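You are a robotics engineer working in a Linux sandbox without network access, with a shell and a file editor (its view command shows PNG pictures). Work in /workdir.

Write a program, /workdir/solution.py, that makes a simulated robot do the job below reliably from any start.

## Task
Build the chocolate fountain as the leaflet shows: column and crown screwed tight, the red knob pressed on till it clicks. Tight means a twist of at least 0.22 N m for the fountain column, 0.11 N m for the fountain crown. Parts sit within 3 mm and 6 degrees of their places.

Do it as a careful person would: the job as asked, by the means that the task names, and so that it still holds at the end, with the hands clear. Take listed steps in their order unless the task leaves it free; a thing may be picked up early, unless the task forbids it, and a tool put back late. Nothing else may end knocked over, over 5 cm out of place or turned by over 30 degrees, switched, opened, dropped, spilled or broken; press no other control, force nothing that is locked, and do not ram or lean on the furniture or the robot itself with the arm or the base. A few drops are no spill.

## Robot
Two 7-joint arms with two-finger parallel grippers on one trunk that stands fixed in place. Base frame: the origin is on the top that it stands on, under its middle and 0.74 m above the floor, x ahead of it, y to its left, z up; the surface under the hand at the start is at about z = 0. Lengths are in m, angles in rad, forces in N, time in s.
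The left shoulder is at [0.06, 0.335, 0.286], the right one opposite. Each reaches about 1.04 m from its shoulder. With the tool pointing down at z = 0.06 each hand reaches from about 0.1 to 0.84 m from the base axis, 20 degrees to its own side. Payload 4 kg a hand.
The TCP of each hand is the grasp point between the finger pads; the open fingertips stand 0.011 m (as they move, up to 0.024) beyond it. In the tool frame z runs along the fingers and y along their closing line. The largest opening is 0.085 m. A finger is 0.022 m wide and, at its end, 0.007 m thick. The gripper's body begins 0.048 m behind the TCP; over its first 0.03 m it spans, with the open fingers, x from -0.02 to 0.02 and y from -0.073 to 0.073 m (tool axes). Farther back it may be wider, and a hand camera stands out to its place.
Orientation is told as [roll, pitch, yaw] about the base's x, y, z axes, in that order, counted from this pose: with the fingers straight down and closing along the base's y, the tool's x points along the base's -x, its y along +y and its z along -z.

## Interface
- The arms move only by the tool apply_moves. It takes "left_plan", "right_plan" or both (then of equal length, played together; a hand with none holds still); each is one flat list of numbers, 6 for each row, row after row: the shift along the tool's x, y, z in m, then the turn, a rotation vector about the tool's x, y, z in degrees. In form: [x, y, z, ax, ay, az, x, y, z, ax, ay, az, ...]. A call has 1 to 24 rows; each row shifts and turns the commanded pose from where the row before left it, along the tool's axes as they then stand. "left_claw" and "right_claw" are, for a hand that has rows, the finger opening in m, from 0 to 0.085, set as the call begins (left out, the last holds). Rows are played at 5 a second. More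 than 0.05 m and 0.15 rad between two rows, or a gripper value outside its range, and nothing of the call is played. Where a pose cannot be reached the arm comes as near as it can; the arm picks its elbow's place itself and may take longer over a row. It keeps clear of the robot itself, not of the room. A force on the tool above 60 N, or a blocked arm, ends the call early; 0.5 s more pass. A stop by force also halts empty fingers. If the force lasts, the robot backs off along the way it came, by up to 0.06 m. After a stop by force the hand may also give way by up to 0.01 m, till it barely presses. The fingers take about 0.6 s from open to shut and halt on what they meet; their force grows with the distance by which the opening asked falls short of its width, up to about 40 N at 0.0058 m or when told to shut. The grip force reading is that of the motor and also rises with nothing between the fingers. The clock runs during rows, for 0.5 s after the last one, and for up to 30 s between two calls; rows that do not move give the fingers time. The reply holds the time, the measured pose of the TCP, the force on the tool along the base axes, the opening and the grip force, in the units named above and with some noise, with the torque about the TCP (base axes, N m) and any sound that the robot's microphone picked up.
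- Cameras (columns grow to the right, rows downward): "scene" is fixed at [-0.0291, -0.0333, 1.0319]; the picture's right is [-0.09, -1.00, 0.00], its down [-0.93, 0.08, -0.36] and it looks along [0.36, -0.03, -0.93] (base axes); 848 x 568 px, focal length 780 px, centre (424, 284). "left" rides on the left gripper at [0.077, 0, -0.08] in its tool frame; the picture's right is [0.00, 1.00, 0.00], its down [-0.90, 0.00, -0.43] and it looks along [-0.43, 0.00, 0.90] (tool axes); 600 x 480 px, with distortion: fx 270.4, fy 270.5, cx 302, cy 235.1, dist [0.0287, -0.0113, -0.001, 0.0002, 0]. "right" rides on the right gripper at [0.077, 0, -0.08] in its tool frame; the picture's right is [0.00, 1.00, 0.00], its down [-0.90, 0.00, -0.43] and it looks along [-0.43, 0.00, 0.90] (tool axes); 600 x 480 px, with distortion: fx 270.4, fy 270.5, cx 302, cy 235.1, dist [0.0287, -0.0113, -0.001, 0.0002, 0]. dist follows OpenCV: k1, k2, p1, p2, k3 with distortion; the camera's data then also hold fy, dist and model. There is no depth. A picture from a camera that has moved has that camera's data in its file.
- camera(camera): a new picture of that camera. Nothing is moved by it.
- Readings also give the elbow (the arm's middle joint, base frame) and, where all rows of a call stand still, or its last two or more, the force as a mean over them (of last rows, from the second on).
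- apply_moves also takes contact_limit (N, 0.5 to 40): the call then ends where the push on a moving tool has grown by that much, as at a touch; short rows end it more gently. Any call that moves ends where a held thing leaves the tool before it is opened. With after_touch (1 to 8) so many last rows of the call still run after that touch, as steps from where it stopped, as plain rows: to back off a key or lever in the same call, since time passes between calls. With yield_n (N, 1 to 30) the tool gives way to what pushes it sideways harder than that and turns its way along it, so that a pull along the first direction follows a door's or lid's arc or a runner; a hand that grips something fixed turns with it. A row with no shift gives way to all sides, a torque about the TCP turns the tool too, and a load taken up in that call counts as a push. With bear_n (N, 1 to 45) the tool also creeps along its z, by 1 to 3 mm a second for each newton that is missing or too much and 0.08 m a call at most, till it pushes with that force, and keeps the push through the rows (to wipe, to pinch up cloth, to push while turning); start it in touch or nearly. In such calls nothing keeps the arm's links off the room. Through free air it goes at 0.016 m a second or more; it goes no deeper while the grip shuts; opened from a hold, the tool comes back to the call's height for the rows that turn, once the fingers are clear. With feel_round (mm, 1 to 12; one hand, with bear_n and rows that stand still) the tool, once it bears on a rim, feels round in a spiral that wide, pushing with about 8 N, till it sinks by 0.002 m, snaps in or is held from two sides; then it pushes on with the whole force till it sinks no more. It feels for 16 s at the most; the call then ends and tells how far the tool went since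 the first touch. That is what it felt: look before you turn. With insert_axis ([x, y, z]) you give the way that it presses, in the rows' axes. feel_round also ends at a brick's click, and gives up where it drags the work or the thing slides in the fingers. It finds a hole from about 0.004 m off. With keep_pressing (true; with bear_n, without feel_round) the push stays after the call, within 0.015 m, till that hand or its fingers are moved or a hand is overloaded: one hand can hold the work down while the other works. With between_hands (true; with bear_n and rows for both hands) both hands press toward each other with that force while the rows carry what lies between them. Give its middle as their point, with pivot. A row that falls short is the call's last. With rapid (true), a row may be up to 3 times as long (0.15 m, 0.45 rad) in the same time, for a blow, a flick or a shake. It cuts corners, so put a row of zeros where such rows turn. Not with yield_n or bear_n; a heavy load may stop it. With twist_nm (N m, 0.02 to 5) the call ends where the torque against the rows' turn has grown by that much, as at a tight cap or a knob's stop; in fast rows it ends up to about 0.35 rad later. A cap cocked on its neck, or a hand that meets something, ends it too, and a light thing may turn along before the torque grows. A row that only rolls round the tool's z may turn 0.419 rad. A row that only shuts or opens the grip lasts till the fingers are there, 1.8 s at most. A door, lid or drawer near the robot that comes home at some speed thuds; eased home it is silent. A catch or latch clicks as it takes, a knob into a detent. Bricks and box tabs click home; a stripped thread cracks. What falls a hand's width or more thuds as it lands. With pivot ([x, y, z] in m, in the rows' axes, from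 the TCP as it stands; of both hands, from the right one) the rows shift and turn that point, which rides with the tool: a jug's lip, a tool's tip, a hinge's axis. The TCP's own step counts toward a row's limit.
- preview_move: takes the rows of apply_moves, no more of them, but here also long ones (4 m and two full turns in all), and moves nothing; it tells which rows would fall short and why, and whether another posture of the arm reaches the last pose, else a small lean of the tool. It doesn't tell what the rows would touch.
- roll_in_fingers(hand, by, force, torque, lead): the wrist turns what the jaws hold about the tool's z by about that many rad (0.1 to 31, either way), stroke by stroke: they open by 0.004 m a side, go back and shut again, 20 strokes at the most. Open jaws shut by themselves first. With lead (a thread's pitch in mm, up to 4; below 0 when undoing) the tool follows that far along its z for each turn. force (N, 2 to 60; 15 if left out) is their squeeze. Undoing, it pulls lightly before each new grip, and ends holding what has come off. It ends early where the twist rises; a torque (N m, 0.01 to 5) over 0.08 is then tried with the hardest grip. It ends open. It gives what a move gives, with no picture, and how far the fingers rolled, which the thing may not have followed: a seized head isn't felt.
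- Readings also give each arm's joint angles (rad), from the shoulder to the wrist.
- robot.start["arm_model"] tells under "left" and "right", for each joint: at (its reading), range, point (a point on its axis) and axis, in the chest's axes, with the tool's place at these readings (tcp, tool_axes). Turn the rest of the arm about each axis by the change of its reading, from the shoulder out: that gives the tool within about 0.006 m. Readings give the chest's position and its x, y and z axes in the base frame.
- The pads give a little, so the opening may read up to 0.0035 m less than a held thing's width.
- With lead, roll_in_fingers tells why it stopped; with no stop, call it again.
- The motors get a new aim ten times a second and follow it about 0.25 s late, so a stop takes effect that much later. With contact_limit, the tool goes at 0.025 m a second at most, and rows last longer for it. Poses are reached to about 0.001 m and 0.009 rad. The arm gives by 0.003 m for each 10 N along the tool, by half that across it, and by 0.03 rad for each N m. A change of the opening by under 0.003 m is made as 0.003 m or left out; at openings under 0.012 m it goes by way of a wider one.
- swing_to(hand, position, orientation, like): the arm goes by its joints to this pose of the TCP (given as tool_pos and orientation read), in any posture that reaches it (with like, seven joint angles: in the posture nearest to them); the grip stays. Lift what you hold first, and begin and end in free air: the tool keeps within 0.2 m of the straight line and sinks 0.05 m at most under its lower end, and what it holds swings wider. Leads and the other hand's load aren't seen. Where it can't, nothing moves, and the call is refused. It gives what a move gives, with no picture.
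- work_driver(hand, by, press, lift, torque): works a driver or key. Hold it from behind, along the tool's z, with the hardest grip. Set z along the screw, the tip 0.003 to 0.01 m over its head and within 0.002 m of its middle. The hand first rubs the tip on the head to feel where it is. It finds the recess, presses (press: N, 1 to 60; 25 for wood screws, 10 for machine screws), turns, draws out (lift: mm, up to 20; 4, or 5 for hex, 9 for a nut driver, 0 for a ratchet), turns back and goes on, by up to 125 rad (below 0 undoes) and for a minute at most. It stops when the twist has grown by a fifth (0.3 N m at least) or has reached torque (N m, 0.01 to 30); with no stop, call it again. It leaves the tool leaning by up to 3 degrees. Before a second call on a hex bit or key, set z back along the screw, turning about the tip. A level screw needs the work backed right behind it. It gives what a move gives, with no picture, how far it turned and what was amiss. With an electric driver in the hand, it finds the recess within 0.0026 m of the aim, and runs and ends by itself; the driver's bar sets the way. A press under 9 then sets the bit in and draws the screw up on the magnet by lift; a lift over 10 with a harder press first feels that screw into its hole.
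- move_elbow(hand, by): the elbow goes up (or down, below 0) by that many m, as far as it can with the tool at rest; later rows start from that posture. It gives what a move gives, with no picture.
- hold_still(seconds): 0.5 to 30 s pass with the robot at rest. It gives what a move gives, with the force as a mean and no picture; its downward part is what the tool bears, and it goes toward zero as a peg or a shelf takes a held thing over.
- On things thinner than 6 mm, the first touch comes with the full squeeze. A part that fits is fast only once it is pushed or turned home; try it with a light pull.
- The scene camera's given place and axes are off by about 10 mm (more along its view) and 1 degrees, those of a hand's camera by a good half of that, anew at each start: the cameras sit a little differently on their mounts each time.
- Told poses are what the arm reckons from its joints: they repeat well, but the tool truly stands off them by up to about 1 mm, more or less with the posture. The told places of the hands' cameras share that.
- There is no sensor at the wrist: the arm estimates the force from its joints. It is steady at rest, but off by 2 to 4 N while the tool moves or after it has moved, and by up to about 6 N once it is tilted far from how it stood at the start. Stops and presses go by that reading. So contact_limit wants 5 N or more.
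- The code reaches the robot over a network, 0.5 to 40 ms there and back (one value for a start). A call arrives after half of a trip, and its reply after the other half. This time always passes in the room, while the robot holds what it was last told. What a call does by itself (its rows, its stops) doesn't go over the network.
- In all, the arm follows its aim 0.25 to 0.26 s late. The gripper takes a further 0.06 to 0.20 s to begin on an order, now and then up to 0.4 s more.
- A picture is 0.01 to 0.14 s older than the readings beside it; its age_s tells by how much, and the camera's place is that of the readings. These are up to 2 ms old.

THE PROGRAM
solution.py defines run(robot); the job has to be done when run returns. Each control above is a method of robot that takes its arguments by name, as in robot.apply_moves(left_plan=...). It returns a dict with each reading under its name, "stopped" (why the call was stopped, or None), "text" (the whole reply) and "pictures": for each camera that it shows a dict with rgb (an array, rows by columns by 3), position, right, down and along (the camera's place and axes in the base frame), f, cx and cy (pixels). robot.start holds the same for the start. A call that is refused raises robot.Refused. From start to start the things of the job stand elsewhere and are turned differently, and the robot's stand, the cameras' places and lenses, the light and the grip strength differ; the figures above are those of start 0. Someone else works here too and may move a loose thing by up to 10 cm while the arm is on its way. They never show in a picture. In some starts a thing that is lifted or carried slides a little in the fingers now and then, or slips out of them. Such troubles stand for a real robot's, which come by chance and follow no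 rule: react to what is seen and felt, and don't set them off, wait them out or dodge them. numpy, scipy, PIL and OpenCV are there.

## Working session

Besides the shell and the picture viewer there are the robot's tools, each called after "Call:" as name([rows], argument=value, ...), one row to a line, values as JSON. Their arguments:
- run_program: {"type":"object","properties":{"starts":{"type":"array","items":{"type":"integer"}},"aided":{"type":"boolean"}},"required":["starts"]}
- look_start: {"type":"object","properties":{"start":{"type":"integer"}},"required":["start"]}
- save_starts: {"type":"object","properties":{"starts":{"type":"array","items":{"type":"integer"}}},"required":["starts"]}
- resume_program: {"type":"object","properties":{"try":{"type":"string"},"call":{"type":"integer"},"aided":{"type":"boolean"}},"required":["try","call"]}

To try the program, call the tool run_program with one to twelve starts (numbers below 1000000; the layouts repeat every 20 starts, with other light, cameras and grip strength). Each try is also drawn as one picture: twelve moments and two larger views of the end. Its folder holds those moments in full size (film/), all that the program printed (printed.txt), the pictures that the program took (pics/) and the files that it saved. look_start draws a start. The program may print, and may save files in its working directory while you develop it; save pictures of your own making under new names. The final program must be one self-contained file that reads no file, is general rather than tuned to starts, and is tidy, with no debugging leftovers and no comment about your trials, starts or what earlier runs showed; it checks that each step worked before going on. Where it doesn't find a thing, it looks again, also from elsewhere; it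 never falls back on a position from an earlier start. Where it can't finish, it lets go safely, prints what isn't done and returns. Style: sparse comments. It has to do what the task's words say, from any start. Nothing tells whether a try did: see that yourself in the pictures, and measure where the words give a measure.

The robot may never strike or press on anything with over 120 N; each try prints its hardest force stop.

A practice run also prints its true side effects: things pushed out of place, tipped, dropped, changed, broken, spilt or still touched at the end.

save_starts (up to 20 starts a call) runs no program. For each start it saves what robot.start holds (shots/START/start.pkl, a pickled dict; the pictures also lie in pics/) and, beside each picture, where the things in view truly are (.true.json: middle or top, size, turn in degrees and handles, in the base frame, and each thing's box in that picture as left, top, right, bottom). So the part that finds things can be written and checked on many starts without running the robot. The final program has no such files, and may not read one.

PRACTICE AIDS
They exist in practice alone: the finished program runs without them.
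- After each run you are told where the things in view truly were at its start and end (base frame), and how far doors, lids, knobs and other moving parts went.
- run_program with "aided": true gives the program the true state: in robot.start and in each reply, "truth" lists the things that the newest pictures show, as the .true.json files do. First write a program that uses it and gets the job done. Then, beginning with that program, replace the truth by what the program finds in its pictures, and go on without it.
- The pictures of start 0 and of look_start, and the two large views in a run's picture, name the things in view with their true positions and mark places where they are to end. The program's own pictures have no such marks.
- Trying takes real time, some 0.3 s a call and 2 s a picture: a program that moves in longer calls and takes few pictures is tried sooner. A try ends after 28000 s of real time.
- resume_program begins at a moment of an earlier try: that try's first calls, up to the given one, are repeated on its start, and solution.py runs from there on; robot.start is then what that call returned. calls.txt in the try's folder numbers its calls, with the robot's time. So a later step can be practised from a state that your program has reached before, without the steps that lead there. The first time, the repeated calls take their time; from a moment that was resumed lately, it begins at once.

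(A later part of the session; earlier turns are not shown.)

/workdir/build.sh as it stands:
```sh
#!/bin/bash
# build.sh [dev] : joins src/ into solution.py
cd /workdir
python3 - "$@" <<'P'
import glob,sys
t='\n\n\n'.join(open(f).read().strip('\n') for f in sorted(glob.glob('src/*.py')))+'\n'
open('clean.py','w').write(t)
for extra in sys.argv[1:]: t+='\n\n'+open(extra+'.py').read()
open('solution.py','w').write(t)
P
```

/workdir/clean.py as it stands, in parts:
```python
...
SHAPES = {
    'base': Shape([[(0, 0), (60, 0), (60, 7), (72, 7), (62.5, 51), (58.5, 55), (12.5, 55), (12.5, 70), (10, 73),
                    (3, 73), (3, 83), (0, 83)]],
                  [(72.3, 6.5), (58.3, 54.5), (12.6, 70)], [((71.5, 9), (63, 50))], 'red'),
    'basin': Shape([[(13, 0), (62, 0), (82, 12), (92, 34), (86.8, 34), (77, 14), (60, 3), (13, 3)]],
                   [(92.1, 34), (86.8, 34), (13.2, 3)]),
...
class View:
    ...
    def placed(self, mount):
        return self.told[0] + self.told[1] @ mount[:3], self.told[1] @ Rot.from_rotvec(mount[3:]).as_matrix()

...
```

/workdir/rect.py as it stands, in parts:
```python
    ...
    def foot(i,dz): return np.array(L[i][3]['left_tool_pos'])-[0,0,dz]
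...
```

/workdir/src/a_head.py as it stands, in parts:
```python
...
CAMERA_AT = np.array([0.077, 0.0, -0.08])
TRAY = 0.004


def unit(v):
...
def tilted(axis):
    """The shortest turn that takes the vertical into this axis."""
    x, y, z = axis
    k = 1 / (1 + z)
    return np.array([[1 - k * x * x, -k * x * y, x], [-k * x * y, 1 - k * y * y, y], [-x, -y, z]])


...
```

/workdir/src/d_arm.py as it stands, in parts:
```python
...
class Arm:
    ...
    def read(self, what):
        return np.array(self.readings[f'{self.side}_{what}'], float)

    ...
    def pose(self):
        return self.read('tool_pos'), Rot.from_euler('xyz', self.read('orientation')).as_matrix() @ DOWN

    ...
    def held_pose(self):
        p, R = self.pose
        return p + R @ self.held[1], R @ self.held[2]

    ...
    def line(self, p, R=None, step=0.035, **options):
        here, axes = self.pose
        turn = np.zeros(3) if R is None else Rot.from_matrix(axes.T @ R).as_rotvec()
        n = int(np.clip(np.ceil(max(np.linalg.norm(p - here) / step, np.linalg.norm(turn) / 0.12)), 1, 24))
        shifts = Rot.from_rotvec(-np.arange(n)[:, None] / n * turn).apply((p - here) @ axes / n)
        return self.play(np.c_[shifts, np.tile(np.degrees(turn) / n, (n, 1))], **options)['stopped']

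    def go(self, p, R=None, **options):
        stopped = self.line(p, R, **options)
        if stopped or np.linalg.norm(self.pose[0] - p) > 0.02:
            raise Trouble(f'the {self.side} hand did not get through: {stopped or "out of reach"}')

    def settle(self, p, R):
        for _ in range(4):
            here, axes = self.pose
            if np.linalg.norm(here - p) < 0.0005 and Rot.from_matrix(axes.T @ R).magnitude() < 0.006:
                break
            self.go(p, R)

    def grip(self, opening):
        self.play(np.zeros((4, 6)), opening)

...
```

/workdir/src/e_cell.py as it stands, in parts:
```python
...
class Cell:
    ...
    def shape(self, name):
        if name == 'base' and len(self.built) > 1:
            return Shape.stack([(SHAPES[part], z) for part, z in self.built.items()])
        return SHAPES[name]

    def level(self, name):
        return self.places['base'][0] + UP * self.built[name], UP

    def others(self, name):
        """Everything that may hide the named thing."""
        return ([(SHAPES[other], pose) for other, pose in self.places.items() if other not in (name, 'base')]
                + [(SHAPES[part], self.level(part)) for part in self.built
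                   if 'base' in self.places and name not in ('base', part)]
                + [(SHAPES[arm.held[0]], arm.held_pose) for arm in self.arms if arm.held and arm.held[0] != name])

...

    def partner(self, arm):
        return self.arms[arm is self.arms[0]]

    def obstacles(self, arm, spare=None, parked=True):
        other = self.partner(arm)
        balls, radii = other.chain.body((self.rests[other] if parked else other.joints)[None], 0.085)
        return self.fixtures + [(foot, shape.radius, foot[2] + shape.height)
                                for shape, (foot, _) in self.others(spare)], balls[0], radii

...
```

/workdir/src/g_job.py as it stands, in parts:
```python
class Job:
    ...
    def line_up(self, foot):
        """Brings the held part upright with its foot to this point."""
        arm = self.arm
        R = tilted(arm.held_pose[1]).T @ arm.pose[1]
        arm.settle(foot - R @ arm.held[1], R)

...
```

```bash
cd /workdir; cat runs/016_start0/printed.txt
```

```text
hold cmd [0. 0. 0.] meas-cmd [-0.1  0.  -0.4] rot [0.   0.11 0.  ] q [ 0.564  0.298 -0.04   1.693  0.012  1.148  0.962]
hold cmd [0. 0. 0.] meas-cmd [-0.1  0.  -0.3] rot [0.   0.11 0.  ] q [ 0.564  0.298 -0.04   1.693  0.012  1.148  0.962]
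hold cmd [0. 0. 0.] meas-cmd [-0.1  0.  -0.3] rot [0.   0.11 0.  ] q [ 0.564  0.298 -0.04   1.693  0.012  1.148  0.962]
zero cmd [0. 0. 0.] meas-cmd [-0.1  0.  -0.3] rot [0.   0.11 0.  ] q [ 0.564  0.298 -0.042  1.693  0.012  1.148  0.962]
zero cmd [0. 0. 0.] meas-cmd [-0.1  0.  -0.3] rot [0.   0.11 0.  ] q [ 0.564  0.298 -0.042  1.693  0.012  1.148  0.962]
zero cmd [0. 0. 0.] meas-cmd [-0.1  0.  -0.3] rot [0.   0.11 0.  ] q [ 0.564  0.298 -0.042  1.693  0.012  1.148  0.962]
move cmd [0.3 0.  0. ] meas-cmd [-0.4  0.  -0.3] rot [0.   0.11 0.  ] q [ 0.564  0.298 -0.042  1.693  0.012  1.148  0.962]
move cmd [0.6 0.  0. ] meas-cmd [ 0.4 -0.3 -0.6] rot [0.   0.11 0.  ] q [ 0.562  0.3   -0.04   1.691  0.012  1.15   0.963]
move cmd [0.9 0.  0. ] meas-cmd [ 0.  -0.2 -0.7] rot [0.   0.11 0.  ] q [ 0.562  0.3   -0.04   1.691  0.012  1.15   0.963]
move cmd [1.2 0.  0. ] meas-cmd [-0.3 -0.2 -0.6] rot [0.   0.11 0.  ] q [ 0.562  0.3   -0.04   1.691  0.012  1.15   0.963]
move cmd [0.9 0.  0. ] meas-cmd [ 0.  -0.2 -0.6] rot [0.   0.11 0.  ] q [ 0.562  0.3   -0.04   1.691  0.012  1.15   0.963]
move cmd [0.6 0.  0. ] meas-cmd [ 0.3 -0.2 -0.6] rot [0.   0.11 0.  ] q [ 0.562  0.3   -0.04   1.691  0.012  1.15   0.963]
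move cmd [0.3 0.  0. ] meas-cmd [-0.4  0.  -0.7] rot [0.   0.11 0.  ] q [ 0.564  0.298 -0.042  1.693  0.012  1.148  0.962]
move cmd [-0.  0.  0.] meas-cmd [-0.1 -0.1 -0.6] rot [0.   0.11 0.  ] q [ 0.564  0.298 -0.042  1.693  0.012  1.148  0.962]
move cmd [-0.   0.3  0. ] meas-cmd [-0.1 -0.4 -0.7] rot [0.   0.11 0.  ] q [ 0.564  0.298 -0.042  1.693  0.012  1.148  0.962]
move cmd [-0.   0.6  0. ] meas-cmd [-0.1 -0.7 -0.6] rot [0.   0.11 0.  ] q [ 0.564  0.298 -0.042  1.693  0.012  1.148  0.962]
move cmd [-0.   0.9  0. ] meas-cmd [ 0.   0.1 -0.7] rot [0.   0.11 0.  ] q [ 0.565  0.3   -0.042  1.691  0.012  1.15   0.96 ]
move cmd [-0.   1.2  0. ] meas-cmd [ 0.  -0.4 -0.7] rot [0.   0.11 0.  ] q [ 0.565  0.3   -0.042  1.691  0.012  1.148  0.96 ]
move cmd [-0.   0.9  0. ] meas-cmd [ 0.  -0.  -0.7] rot [0.   0.11 0.  ] q [ 0.565  0.3   -0.042  1.691  0.012  1.148  0.96 ]
move cmd [-0.   0.6  0. ] meas-cmd [ 0.   0.3 -0.7] rot [0.   0.11 0.  ] q [ 0.565  0.3   -0.042  1.691  0.012  1.148  0.96 ]
move cmd [-0.   0.3  0. ] meas-cmd [-0.2 -0.5 -0.6] rot [0.   0.11 0.  ] q [ 0.562  0.298 -0.042  1.693  0.012  1.148  0.962]
move cmd [-0. -0.  0.] meas-cmd [-0.2 -0.1 -0.5] rot [0.   0.11 0.  ] q [ 0.564  0.298 -0.042  1.693  0.012  1.148  0.962]
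move cmd [ 1. -0.  0.] meas-cmd [-0.3 -0.5 -0.7] rot [0.   0.11 0.  ] q [ 0.562  0.3   -0.042  1.691  0.012  1.15   0.963]
move cmd [ 2. -0.  0.] meas-cmd [-0.1 -0.4 -0.9] rot [0.   0.11 0.  ] q [ 0.56   0.302 -0.04   1.689  0.012  1.15   0.965]
move cmd [ 1. -0.  0.] meas-cmd [ 0.  -0.2 -0.7] rot [0.   0.11 0.  ] q [ 0.562  0.3   -0.042  1.691  0.012  1.148  0.963]
move cmd [ 0. -0.  0.] meas-cmd [-0.3 -0.1 -0.8] rot [0.   0.11 0.  ] q [ 0.562  0.298 -0.042  1.695  0.012  1.148  0.962]
move cmd [ 0. -0. -1.] meas-cmd [-0.2 -0.2 -0.9] rot [0.   0.11 0.  ] q [ 0.562  0.3   -0.042  1.696  0.012  1.145  0.962]
move cmd [ 0. -0. -2.] meas-cmd [-0.2 -0.3 -0.9] rot [0.   0.11 0.  ] q [ 0.562  0.3   -0.042  1.698  0.012  1.141  0.962]
move cmd [ 0. -0. -3.] meas-cmd [-0.4 -0.4 -1.1] rot [0.   0.11 0.  ] q [ 0.562  0.302 -0.042  1.7    0.012  1.138  0.962]
move cmd [ 0. -0. -2.] meas-cmd [ 0.  -0.3 -0.9] rot [0.   0.11 0.  ] q [ 0.562  0.3   -0.042  1.698  0.012  1.141  0.962]
move cmd [ 0. -0. -1.] meas-cmd [ 0.  -0.2 -0.8] rot [0.   0.11 0.  ] q [ 0.562  0.3   -0.042  1.696  0.012  1.145  0.962]
move cmd [ 0. -0.  0.] meas-cmd [-0.3 -0.4 -1.1] rot [0.   0.11 0.  ] q [ 0.562  0.298 -0.042  1.695  0.012  1.148  0.962]
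move cmd [  0.  -0. -10.] meas-cmd [ 0.1 -0.2 -0.8] rot [0.   0.11 0.  ] q [ 0.56   0.311 -0.044  1.714  0.014  1.119  0.962]
move cmd [  0.  -0. -20.] meas-cmd [ 0.3 -0.2 -0.8] rot [0.   0.11 0.  ] q [ 0.56   0.321 -0.045  1.733  0.014  1.087  0.96 ]
move cmd [  0.  -0. -30.] meas-cmd [-0.1 -0.3 -0.8] rot [0.   0.11 0.  ] q [ 0.56   0.332 -0.045  1.752  0.016  1.056  0.958]
move cmd [  0.  -0. -20.] meas-cmd [ 0.  -0.4 -0.7] rot [0. 0. 0.] q [ 0.559  0.319 -0.047  1.735  0.016  1.086  0.96 ]
move cmd [  0.  -0. -10.] meas-cmd [-0.4 -0.6 -1.3] rot [0.   0.11 0.  ] q [ 0.557  0.309 -0.049  1.717  0.016  1.115  0.96 ]
move cmd [ 0. -0.  0.] meas-cmd [-0.5 -0.5 -0.4] rot [0. 0. 0.] q [ 0.557  0.297 -0.051  1.695  0.014  1.148  0.96 ]
move cmd [ 0. 10.  0.] meas-cmd [ 0.  -0.4 -0.4] rot [-0.11  0.11  0.  ] q [ 0.572  0.312 -0.054  1.676  0.017  1.155  0.937]
move cmd [0. 0. 0.] meas-cmd [-0.4 -0.3 -0.7] rot [0.   0.11 0.  ] q [ 0.553  0.298 -0.052  1.695  0.014  1.147  0.958]
move cmd [ 0. 10.  0.] meas-cmd [-0.4  0.4 -0.8] rot [-0.11  0.11  0.  ] q [ 0.572  0.312 -0.058  1.674  0.019  1.155  0.934]
move cmd [0. 0. 0.] meas-cmd [ 0.1 -0.2 -0.9] rot [0.   0.11 0.  ] q [ 0.552  0.298 -0.054  1.695  0.016  1.147  0.958]
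hold cmd [0. 0. 0.] meas-cmd [ 0.1  0.1 -1.1] rot [0.   0.11 0.  ] q [ 0.553  0.3   -0.054  1.693  0.016  1.147  0.956]
hold cmd [0. 0. 0.] meas-cmd [ 0.1  0.1 -1.1] rot [0.   0.11 0.  ] q [ 0.553  0.3   -0.054  1.693  0.016  1.147  0.956]
hold cmd [0. 0. 0.] meas-cmd [ 0.1  0.1 -1.1] rot [0.   0.11 0.  ] q [ 0.553  0.3   -0.054  1.693  0.016  1.147  0.956]
slow cmd [  0.   0. -10.] meas-cmd [-0.4 -0.5 -0.7] rot [0.   0.11 0.  ] q [ 0.552  0.311 -0.056  1.714  0.017  1.117  0.956]
slow cmd [  0.   0. -20.] meas-cmd [ 0.  -0.1 -0.9] rot [0.   0.11 0.  ] q [ 0.552  0.321 -0.058  1.733  0.019  1.087  0.955]
slow cmd [  0.   0. -30.] meas-cmd [ 0.  -0.3 -0.8] rot [0.   0.11 0.  ] q [ 0.552  0.333 -0.058  1.752  0.021  1.058  0.955]
zero5 cmd [  0.   0. -30.] meas-cmd [ 0.1 -0.2 -0.5] rot [0.   0.11 0.  ] q [ 0.552  0.332 -0.058  1.752  0.021  1.058  0.955]
zero5 cmd [  0.   0. -30.] meas-cmd [ 0.1 -0.2 -0.5] rot [0.   0.11 0.  ] q [ 0.552  0.332 -0.058  1.752  0.021  1.058  0.955]
```

```bash
cd /workdir; python3 - <<'E'
s=open('src/d_arm.py').read()
old=s[s.index("    def settle"):s.index("    def grip")]
new='''    def settle(self, target, R, point=np.zeros(3)):
        """Brings a point that rides with the tool to the target, as finely as the arm can be placed."""
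        for _ in range(4):
            here, axes = self.pose
            shift = np.round(target - here - axes @ point, 3)
            if Rot.from_matrix(axes.T @ R).magnitude() > FINEST_TURN:
                self.go(target - R @ point, R)
            elif shift.any():
                self.go(here + shift)
            else:
                break

'''
s=s.replace(old,new)
s=s.replace("""        turn = np.zeros(3) if R is None else Rot.from_matrix(axes.T @ R).as_rotvec()
""","""        turn = np.zeros(3) if R is None else Rot.from_matrix(axes.T @ R).as_rotvec()
        turn *= np.linalg.norm(turn) > FINEST_TURN
""")
open('src/d_arm.py','w').write(s)
s=open('src/a_head.py').read()
s=s.replace("TRAY = 0.004\n","TRAY = 0.004\nFINEST_TURN = 0.009\n")
open('src/a_head.py','w').write(s)
s=open('src/e_cell.py').read()
old=s[s.index("    def others"):s.index("    def partner")]
new='''    def standing(self, spare=None):
        things = [(SHAPES[name], pose) for name, pose in self.places.items() if name not in (spare, 'base')]
        if spare != 'base' and 'base' in self.places:
            things += [(SHAPES[name], self.level(name)) for name in self.built if name != spare]
        return things

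    def others(self, name):
        """Everything that may hide the named thing."""
        return self.standing(name) + [(SHAPES[arm.held[0]], arm.held_pose)
                                      for arm in self.arms if arm.held and arm.held[0] != name]

    @property
    def ceiling(self):
        return 0.02 + max([0.19] + [foot[2] + shape.height for shape, (foot, _) in self.standing()])

'''
s=s.replace(old,new).replace("in self.others(spare)], balls","in self.standing(spare)], balls")
open('src/e_cell.py','w').write(s)
s=open('src/g_job.py').read()
s=s.replace("""        R = tilted(arm.held_pose[1]).T @ arm.pose[1]
        arm.settle(foot - R @ arm.held[1], R)""","""        arm.settle(foot, tilted(arm.held_pose[1]).T @ arm.pose[1], arm.held[1])""")
open('src/g_job.py','w').write(s)
E
./build.sh dev
```

```text
(no output)
```

Call:
run_program(starts=[0], aided=true)

```text
start 0: the program ran to its end; ended at 772 s after 446 calls; force stops 0; side effects: none; picture: runs/017_start0/film.png
truly, at the start (base frame, m): fountain base middle [0.412, -0.098, 0.042], turned -91.0 degrees; fountain basin middle [0.404, 0.218, 0.021], turned -92.0 degrees; fountain auger middle [0.329, 0.07, 0.097], turned -92.0 degrees; large fountain tier middle [0.432, -0.391, 0.02], turned -91.0 degrees; middle fountain tier middle [0.303, -0.265, 0.02], turned -91.0 degrees; small fountain tier middle [0.287, -0.41, 0.02], turned -91.0 degrees; fountain column middle [0.439, 0.066, 0.079], turned -92.0 degrees; fountain crown middle [0.263, 0.262, 0.019], turned -92.0 degrees; auger knob middle [0.259, 0.162, 0.016], turned -92.0 degrees; leaflet middle [0.644, -0.198, 0.133], turned -89.0 degrees; tier tray middle [0.372, -0.336, 0.006], turned -91.0 degrees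; basin tray middle [0.363, 0.174, 0.017], turned -92.0 degrees
truly, at the end (base frame, m): fountain base middle [0.412, -0.098, 0.042], turned -93.0 degrees; fountain basin middle [0.413, -0.098, 0.072], turned 56.0 degrees; fountain auger middle [0.412, -0.099, 0.163], turned -88.0 degrees; large fountain tier middle [0.412, -0.098, 0.096], turned -77.0 degrees; middle fountain tier middle [0.412, -0.098, 0.131], turned -124.0 degrees; small fountain tier middle [0.412, -0.098, 0.166], turned -47.0 degrees; fountain column middle [0.412, -0.098, 0.133], turned -148.0 degrees; fountain crown middle [0.412, -0.098, 0.213], turned 164.0 degrees; auger knob middle [0.412, -0.099, 0.255], turned -1.0 degrees
[ 0.7  0.5  0.   1.4 -0.3  1.2 -1.9] 
  #430 751s l go<release<put_on p[ 0.4142 -0.0851  0.3078] o[   0.1  -19.6 -104.9] F[0.0, -1.4, -3.1] w0.0501 q[ 0.7  0.5  0.   1.3 -0.3  1.2 -1.9] 
     fit v[67] release<put_on knob: 0.66 [ 0.4118 -0.0991  0.2444] ax[ 0.003 -0.005] err [-0.2 -0.1 -0.1] tilt 0
== press knob cpu 52
  #433 754s l swing<swing<travel p[ 0.4098 -0.0988  0.3275] o[   0.    -0.2 -120. ] F[-0.5, 1.7, -1.1] w0.0501 q[ 0.9  0.6  0.   1.  -0.   1.6 -1.9] dq 0.01 
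  #434 754s l go<come_over<press p[ 0.4114 -0.0981  0.3079] o[   0.    -0.3 -120. ] F[-1.4, 2.3, 0.5] w0.0501 q[ 0.9  0.6  0.   1.  -0.   1.5 -1.9] 
     fit v[68] locate<come_over stack9: 0.53 [ 0.4114 -0.0985  0.0003] ax[0.001 0.002] err [-0.6 -0.5 -0.2] tilt 0
     fit v[68] come_over<press knob: 0.56 [ 0.4117 -0.0993  0.2441] ax[-0.002 -0.016] err [-0.3 -0.4 -0.4] tilt 0
  #437 758s l grip<press<run p[ 0.4112 -0.0982  0.3075] o[  -0.2    0.1 -120. ] F[-1.0, 1.4, -0.6] w0.0000 q[ 0.9  0.6  0.   1.  -0.   1.5 -1.9] 
  #438 759s l go<settle<press p[ 0.4114 -0.0988  0.2973] o[  -0.2    0.1 -120. ] F[-1.8, 0.5, 0.4] w0.0000 q[ 0.9  0.6  0.   1.  -0.   1.5 -1.9] 
  #439 760s l go<settle<press p[ 0.4111 -0.0996  0.2976] o[  -0.2    0.1 -120. ] F[-1.6, 0.7, 0.4] w0.0000 q[ 0.9  0.6  0.   1.  -0.   1.5 -1.9] 
  #440 760s l go<settle<press p[ 0.4124 -0.0997  0.2973] o[  -0.2    0.1 -120. ] F[-2.1, 1.3, 0.2] w0.0000 q[ 0.9  0.6  0.   1.  -0.   1.5 -1.9] 
  #441 761s l go<settle<press p[ 0.4112 -0.0996  0.2971] o[  -0.2    0.1 -120. ] F[-1.6, 1.0, 1.0] w0.0000 q[ 0.9  0.6  0.   1.  -0.   1.5 -1.9] 
  #442 763s l press<run<run p[ 0.4122 -0.1014  0.2908] o[   0.2    0.  -120. ] F[-0.8, 0.1, 1.6] w0.0000 q[ 0.9  0.6  0.   1.  -0.   1.5 -1.9] >> ['stopped in row 6 (left hand): the force on the tool changed by as much as was asked; the commanded pose now li']
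  #443 765s l press<run<run p[ 0.412  -0.1011  0.2897] o[   0.9   -0.2 -120. ] F[-1.2, 1.2, 19.7] w0.0000 q[ 0.9  0.6  0.   1.1 -0.   1.4 -1.9] >> ['heard: snap']
  #444 766s l go<press<run p[ 0.4121 -0.098   0.2982] o[  -0.8    0.1 -120. ] F[-0.1, 0.5, -0.6] w0.0000 q[ 0.9  0.6  0.   1.  -0.   1.5 -1.9] 
  #445 766s l go<rise<swing p[ 0.4109 -0.0988  0.3125] o[  -0.8    0.1 -120. ] F[-0.1, 0.2, 0.0] w0.0000 q[ 0.9  0.6  0.   1.  -0.   1.6 -1.9] 
  #446 772s l swing<swing<park p[0.2493 0.3088 0.4498] o[   0.    -0.2 -179.9] F[1.9, 0.4, -0.4] w0.0000 q[ 0.1 -0.3  0.   1.6  0.   1.8 -0.1] dq 0.00 
The fountain is built.
calls 446 looks 69 cpu 53
```

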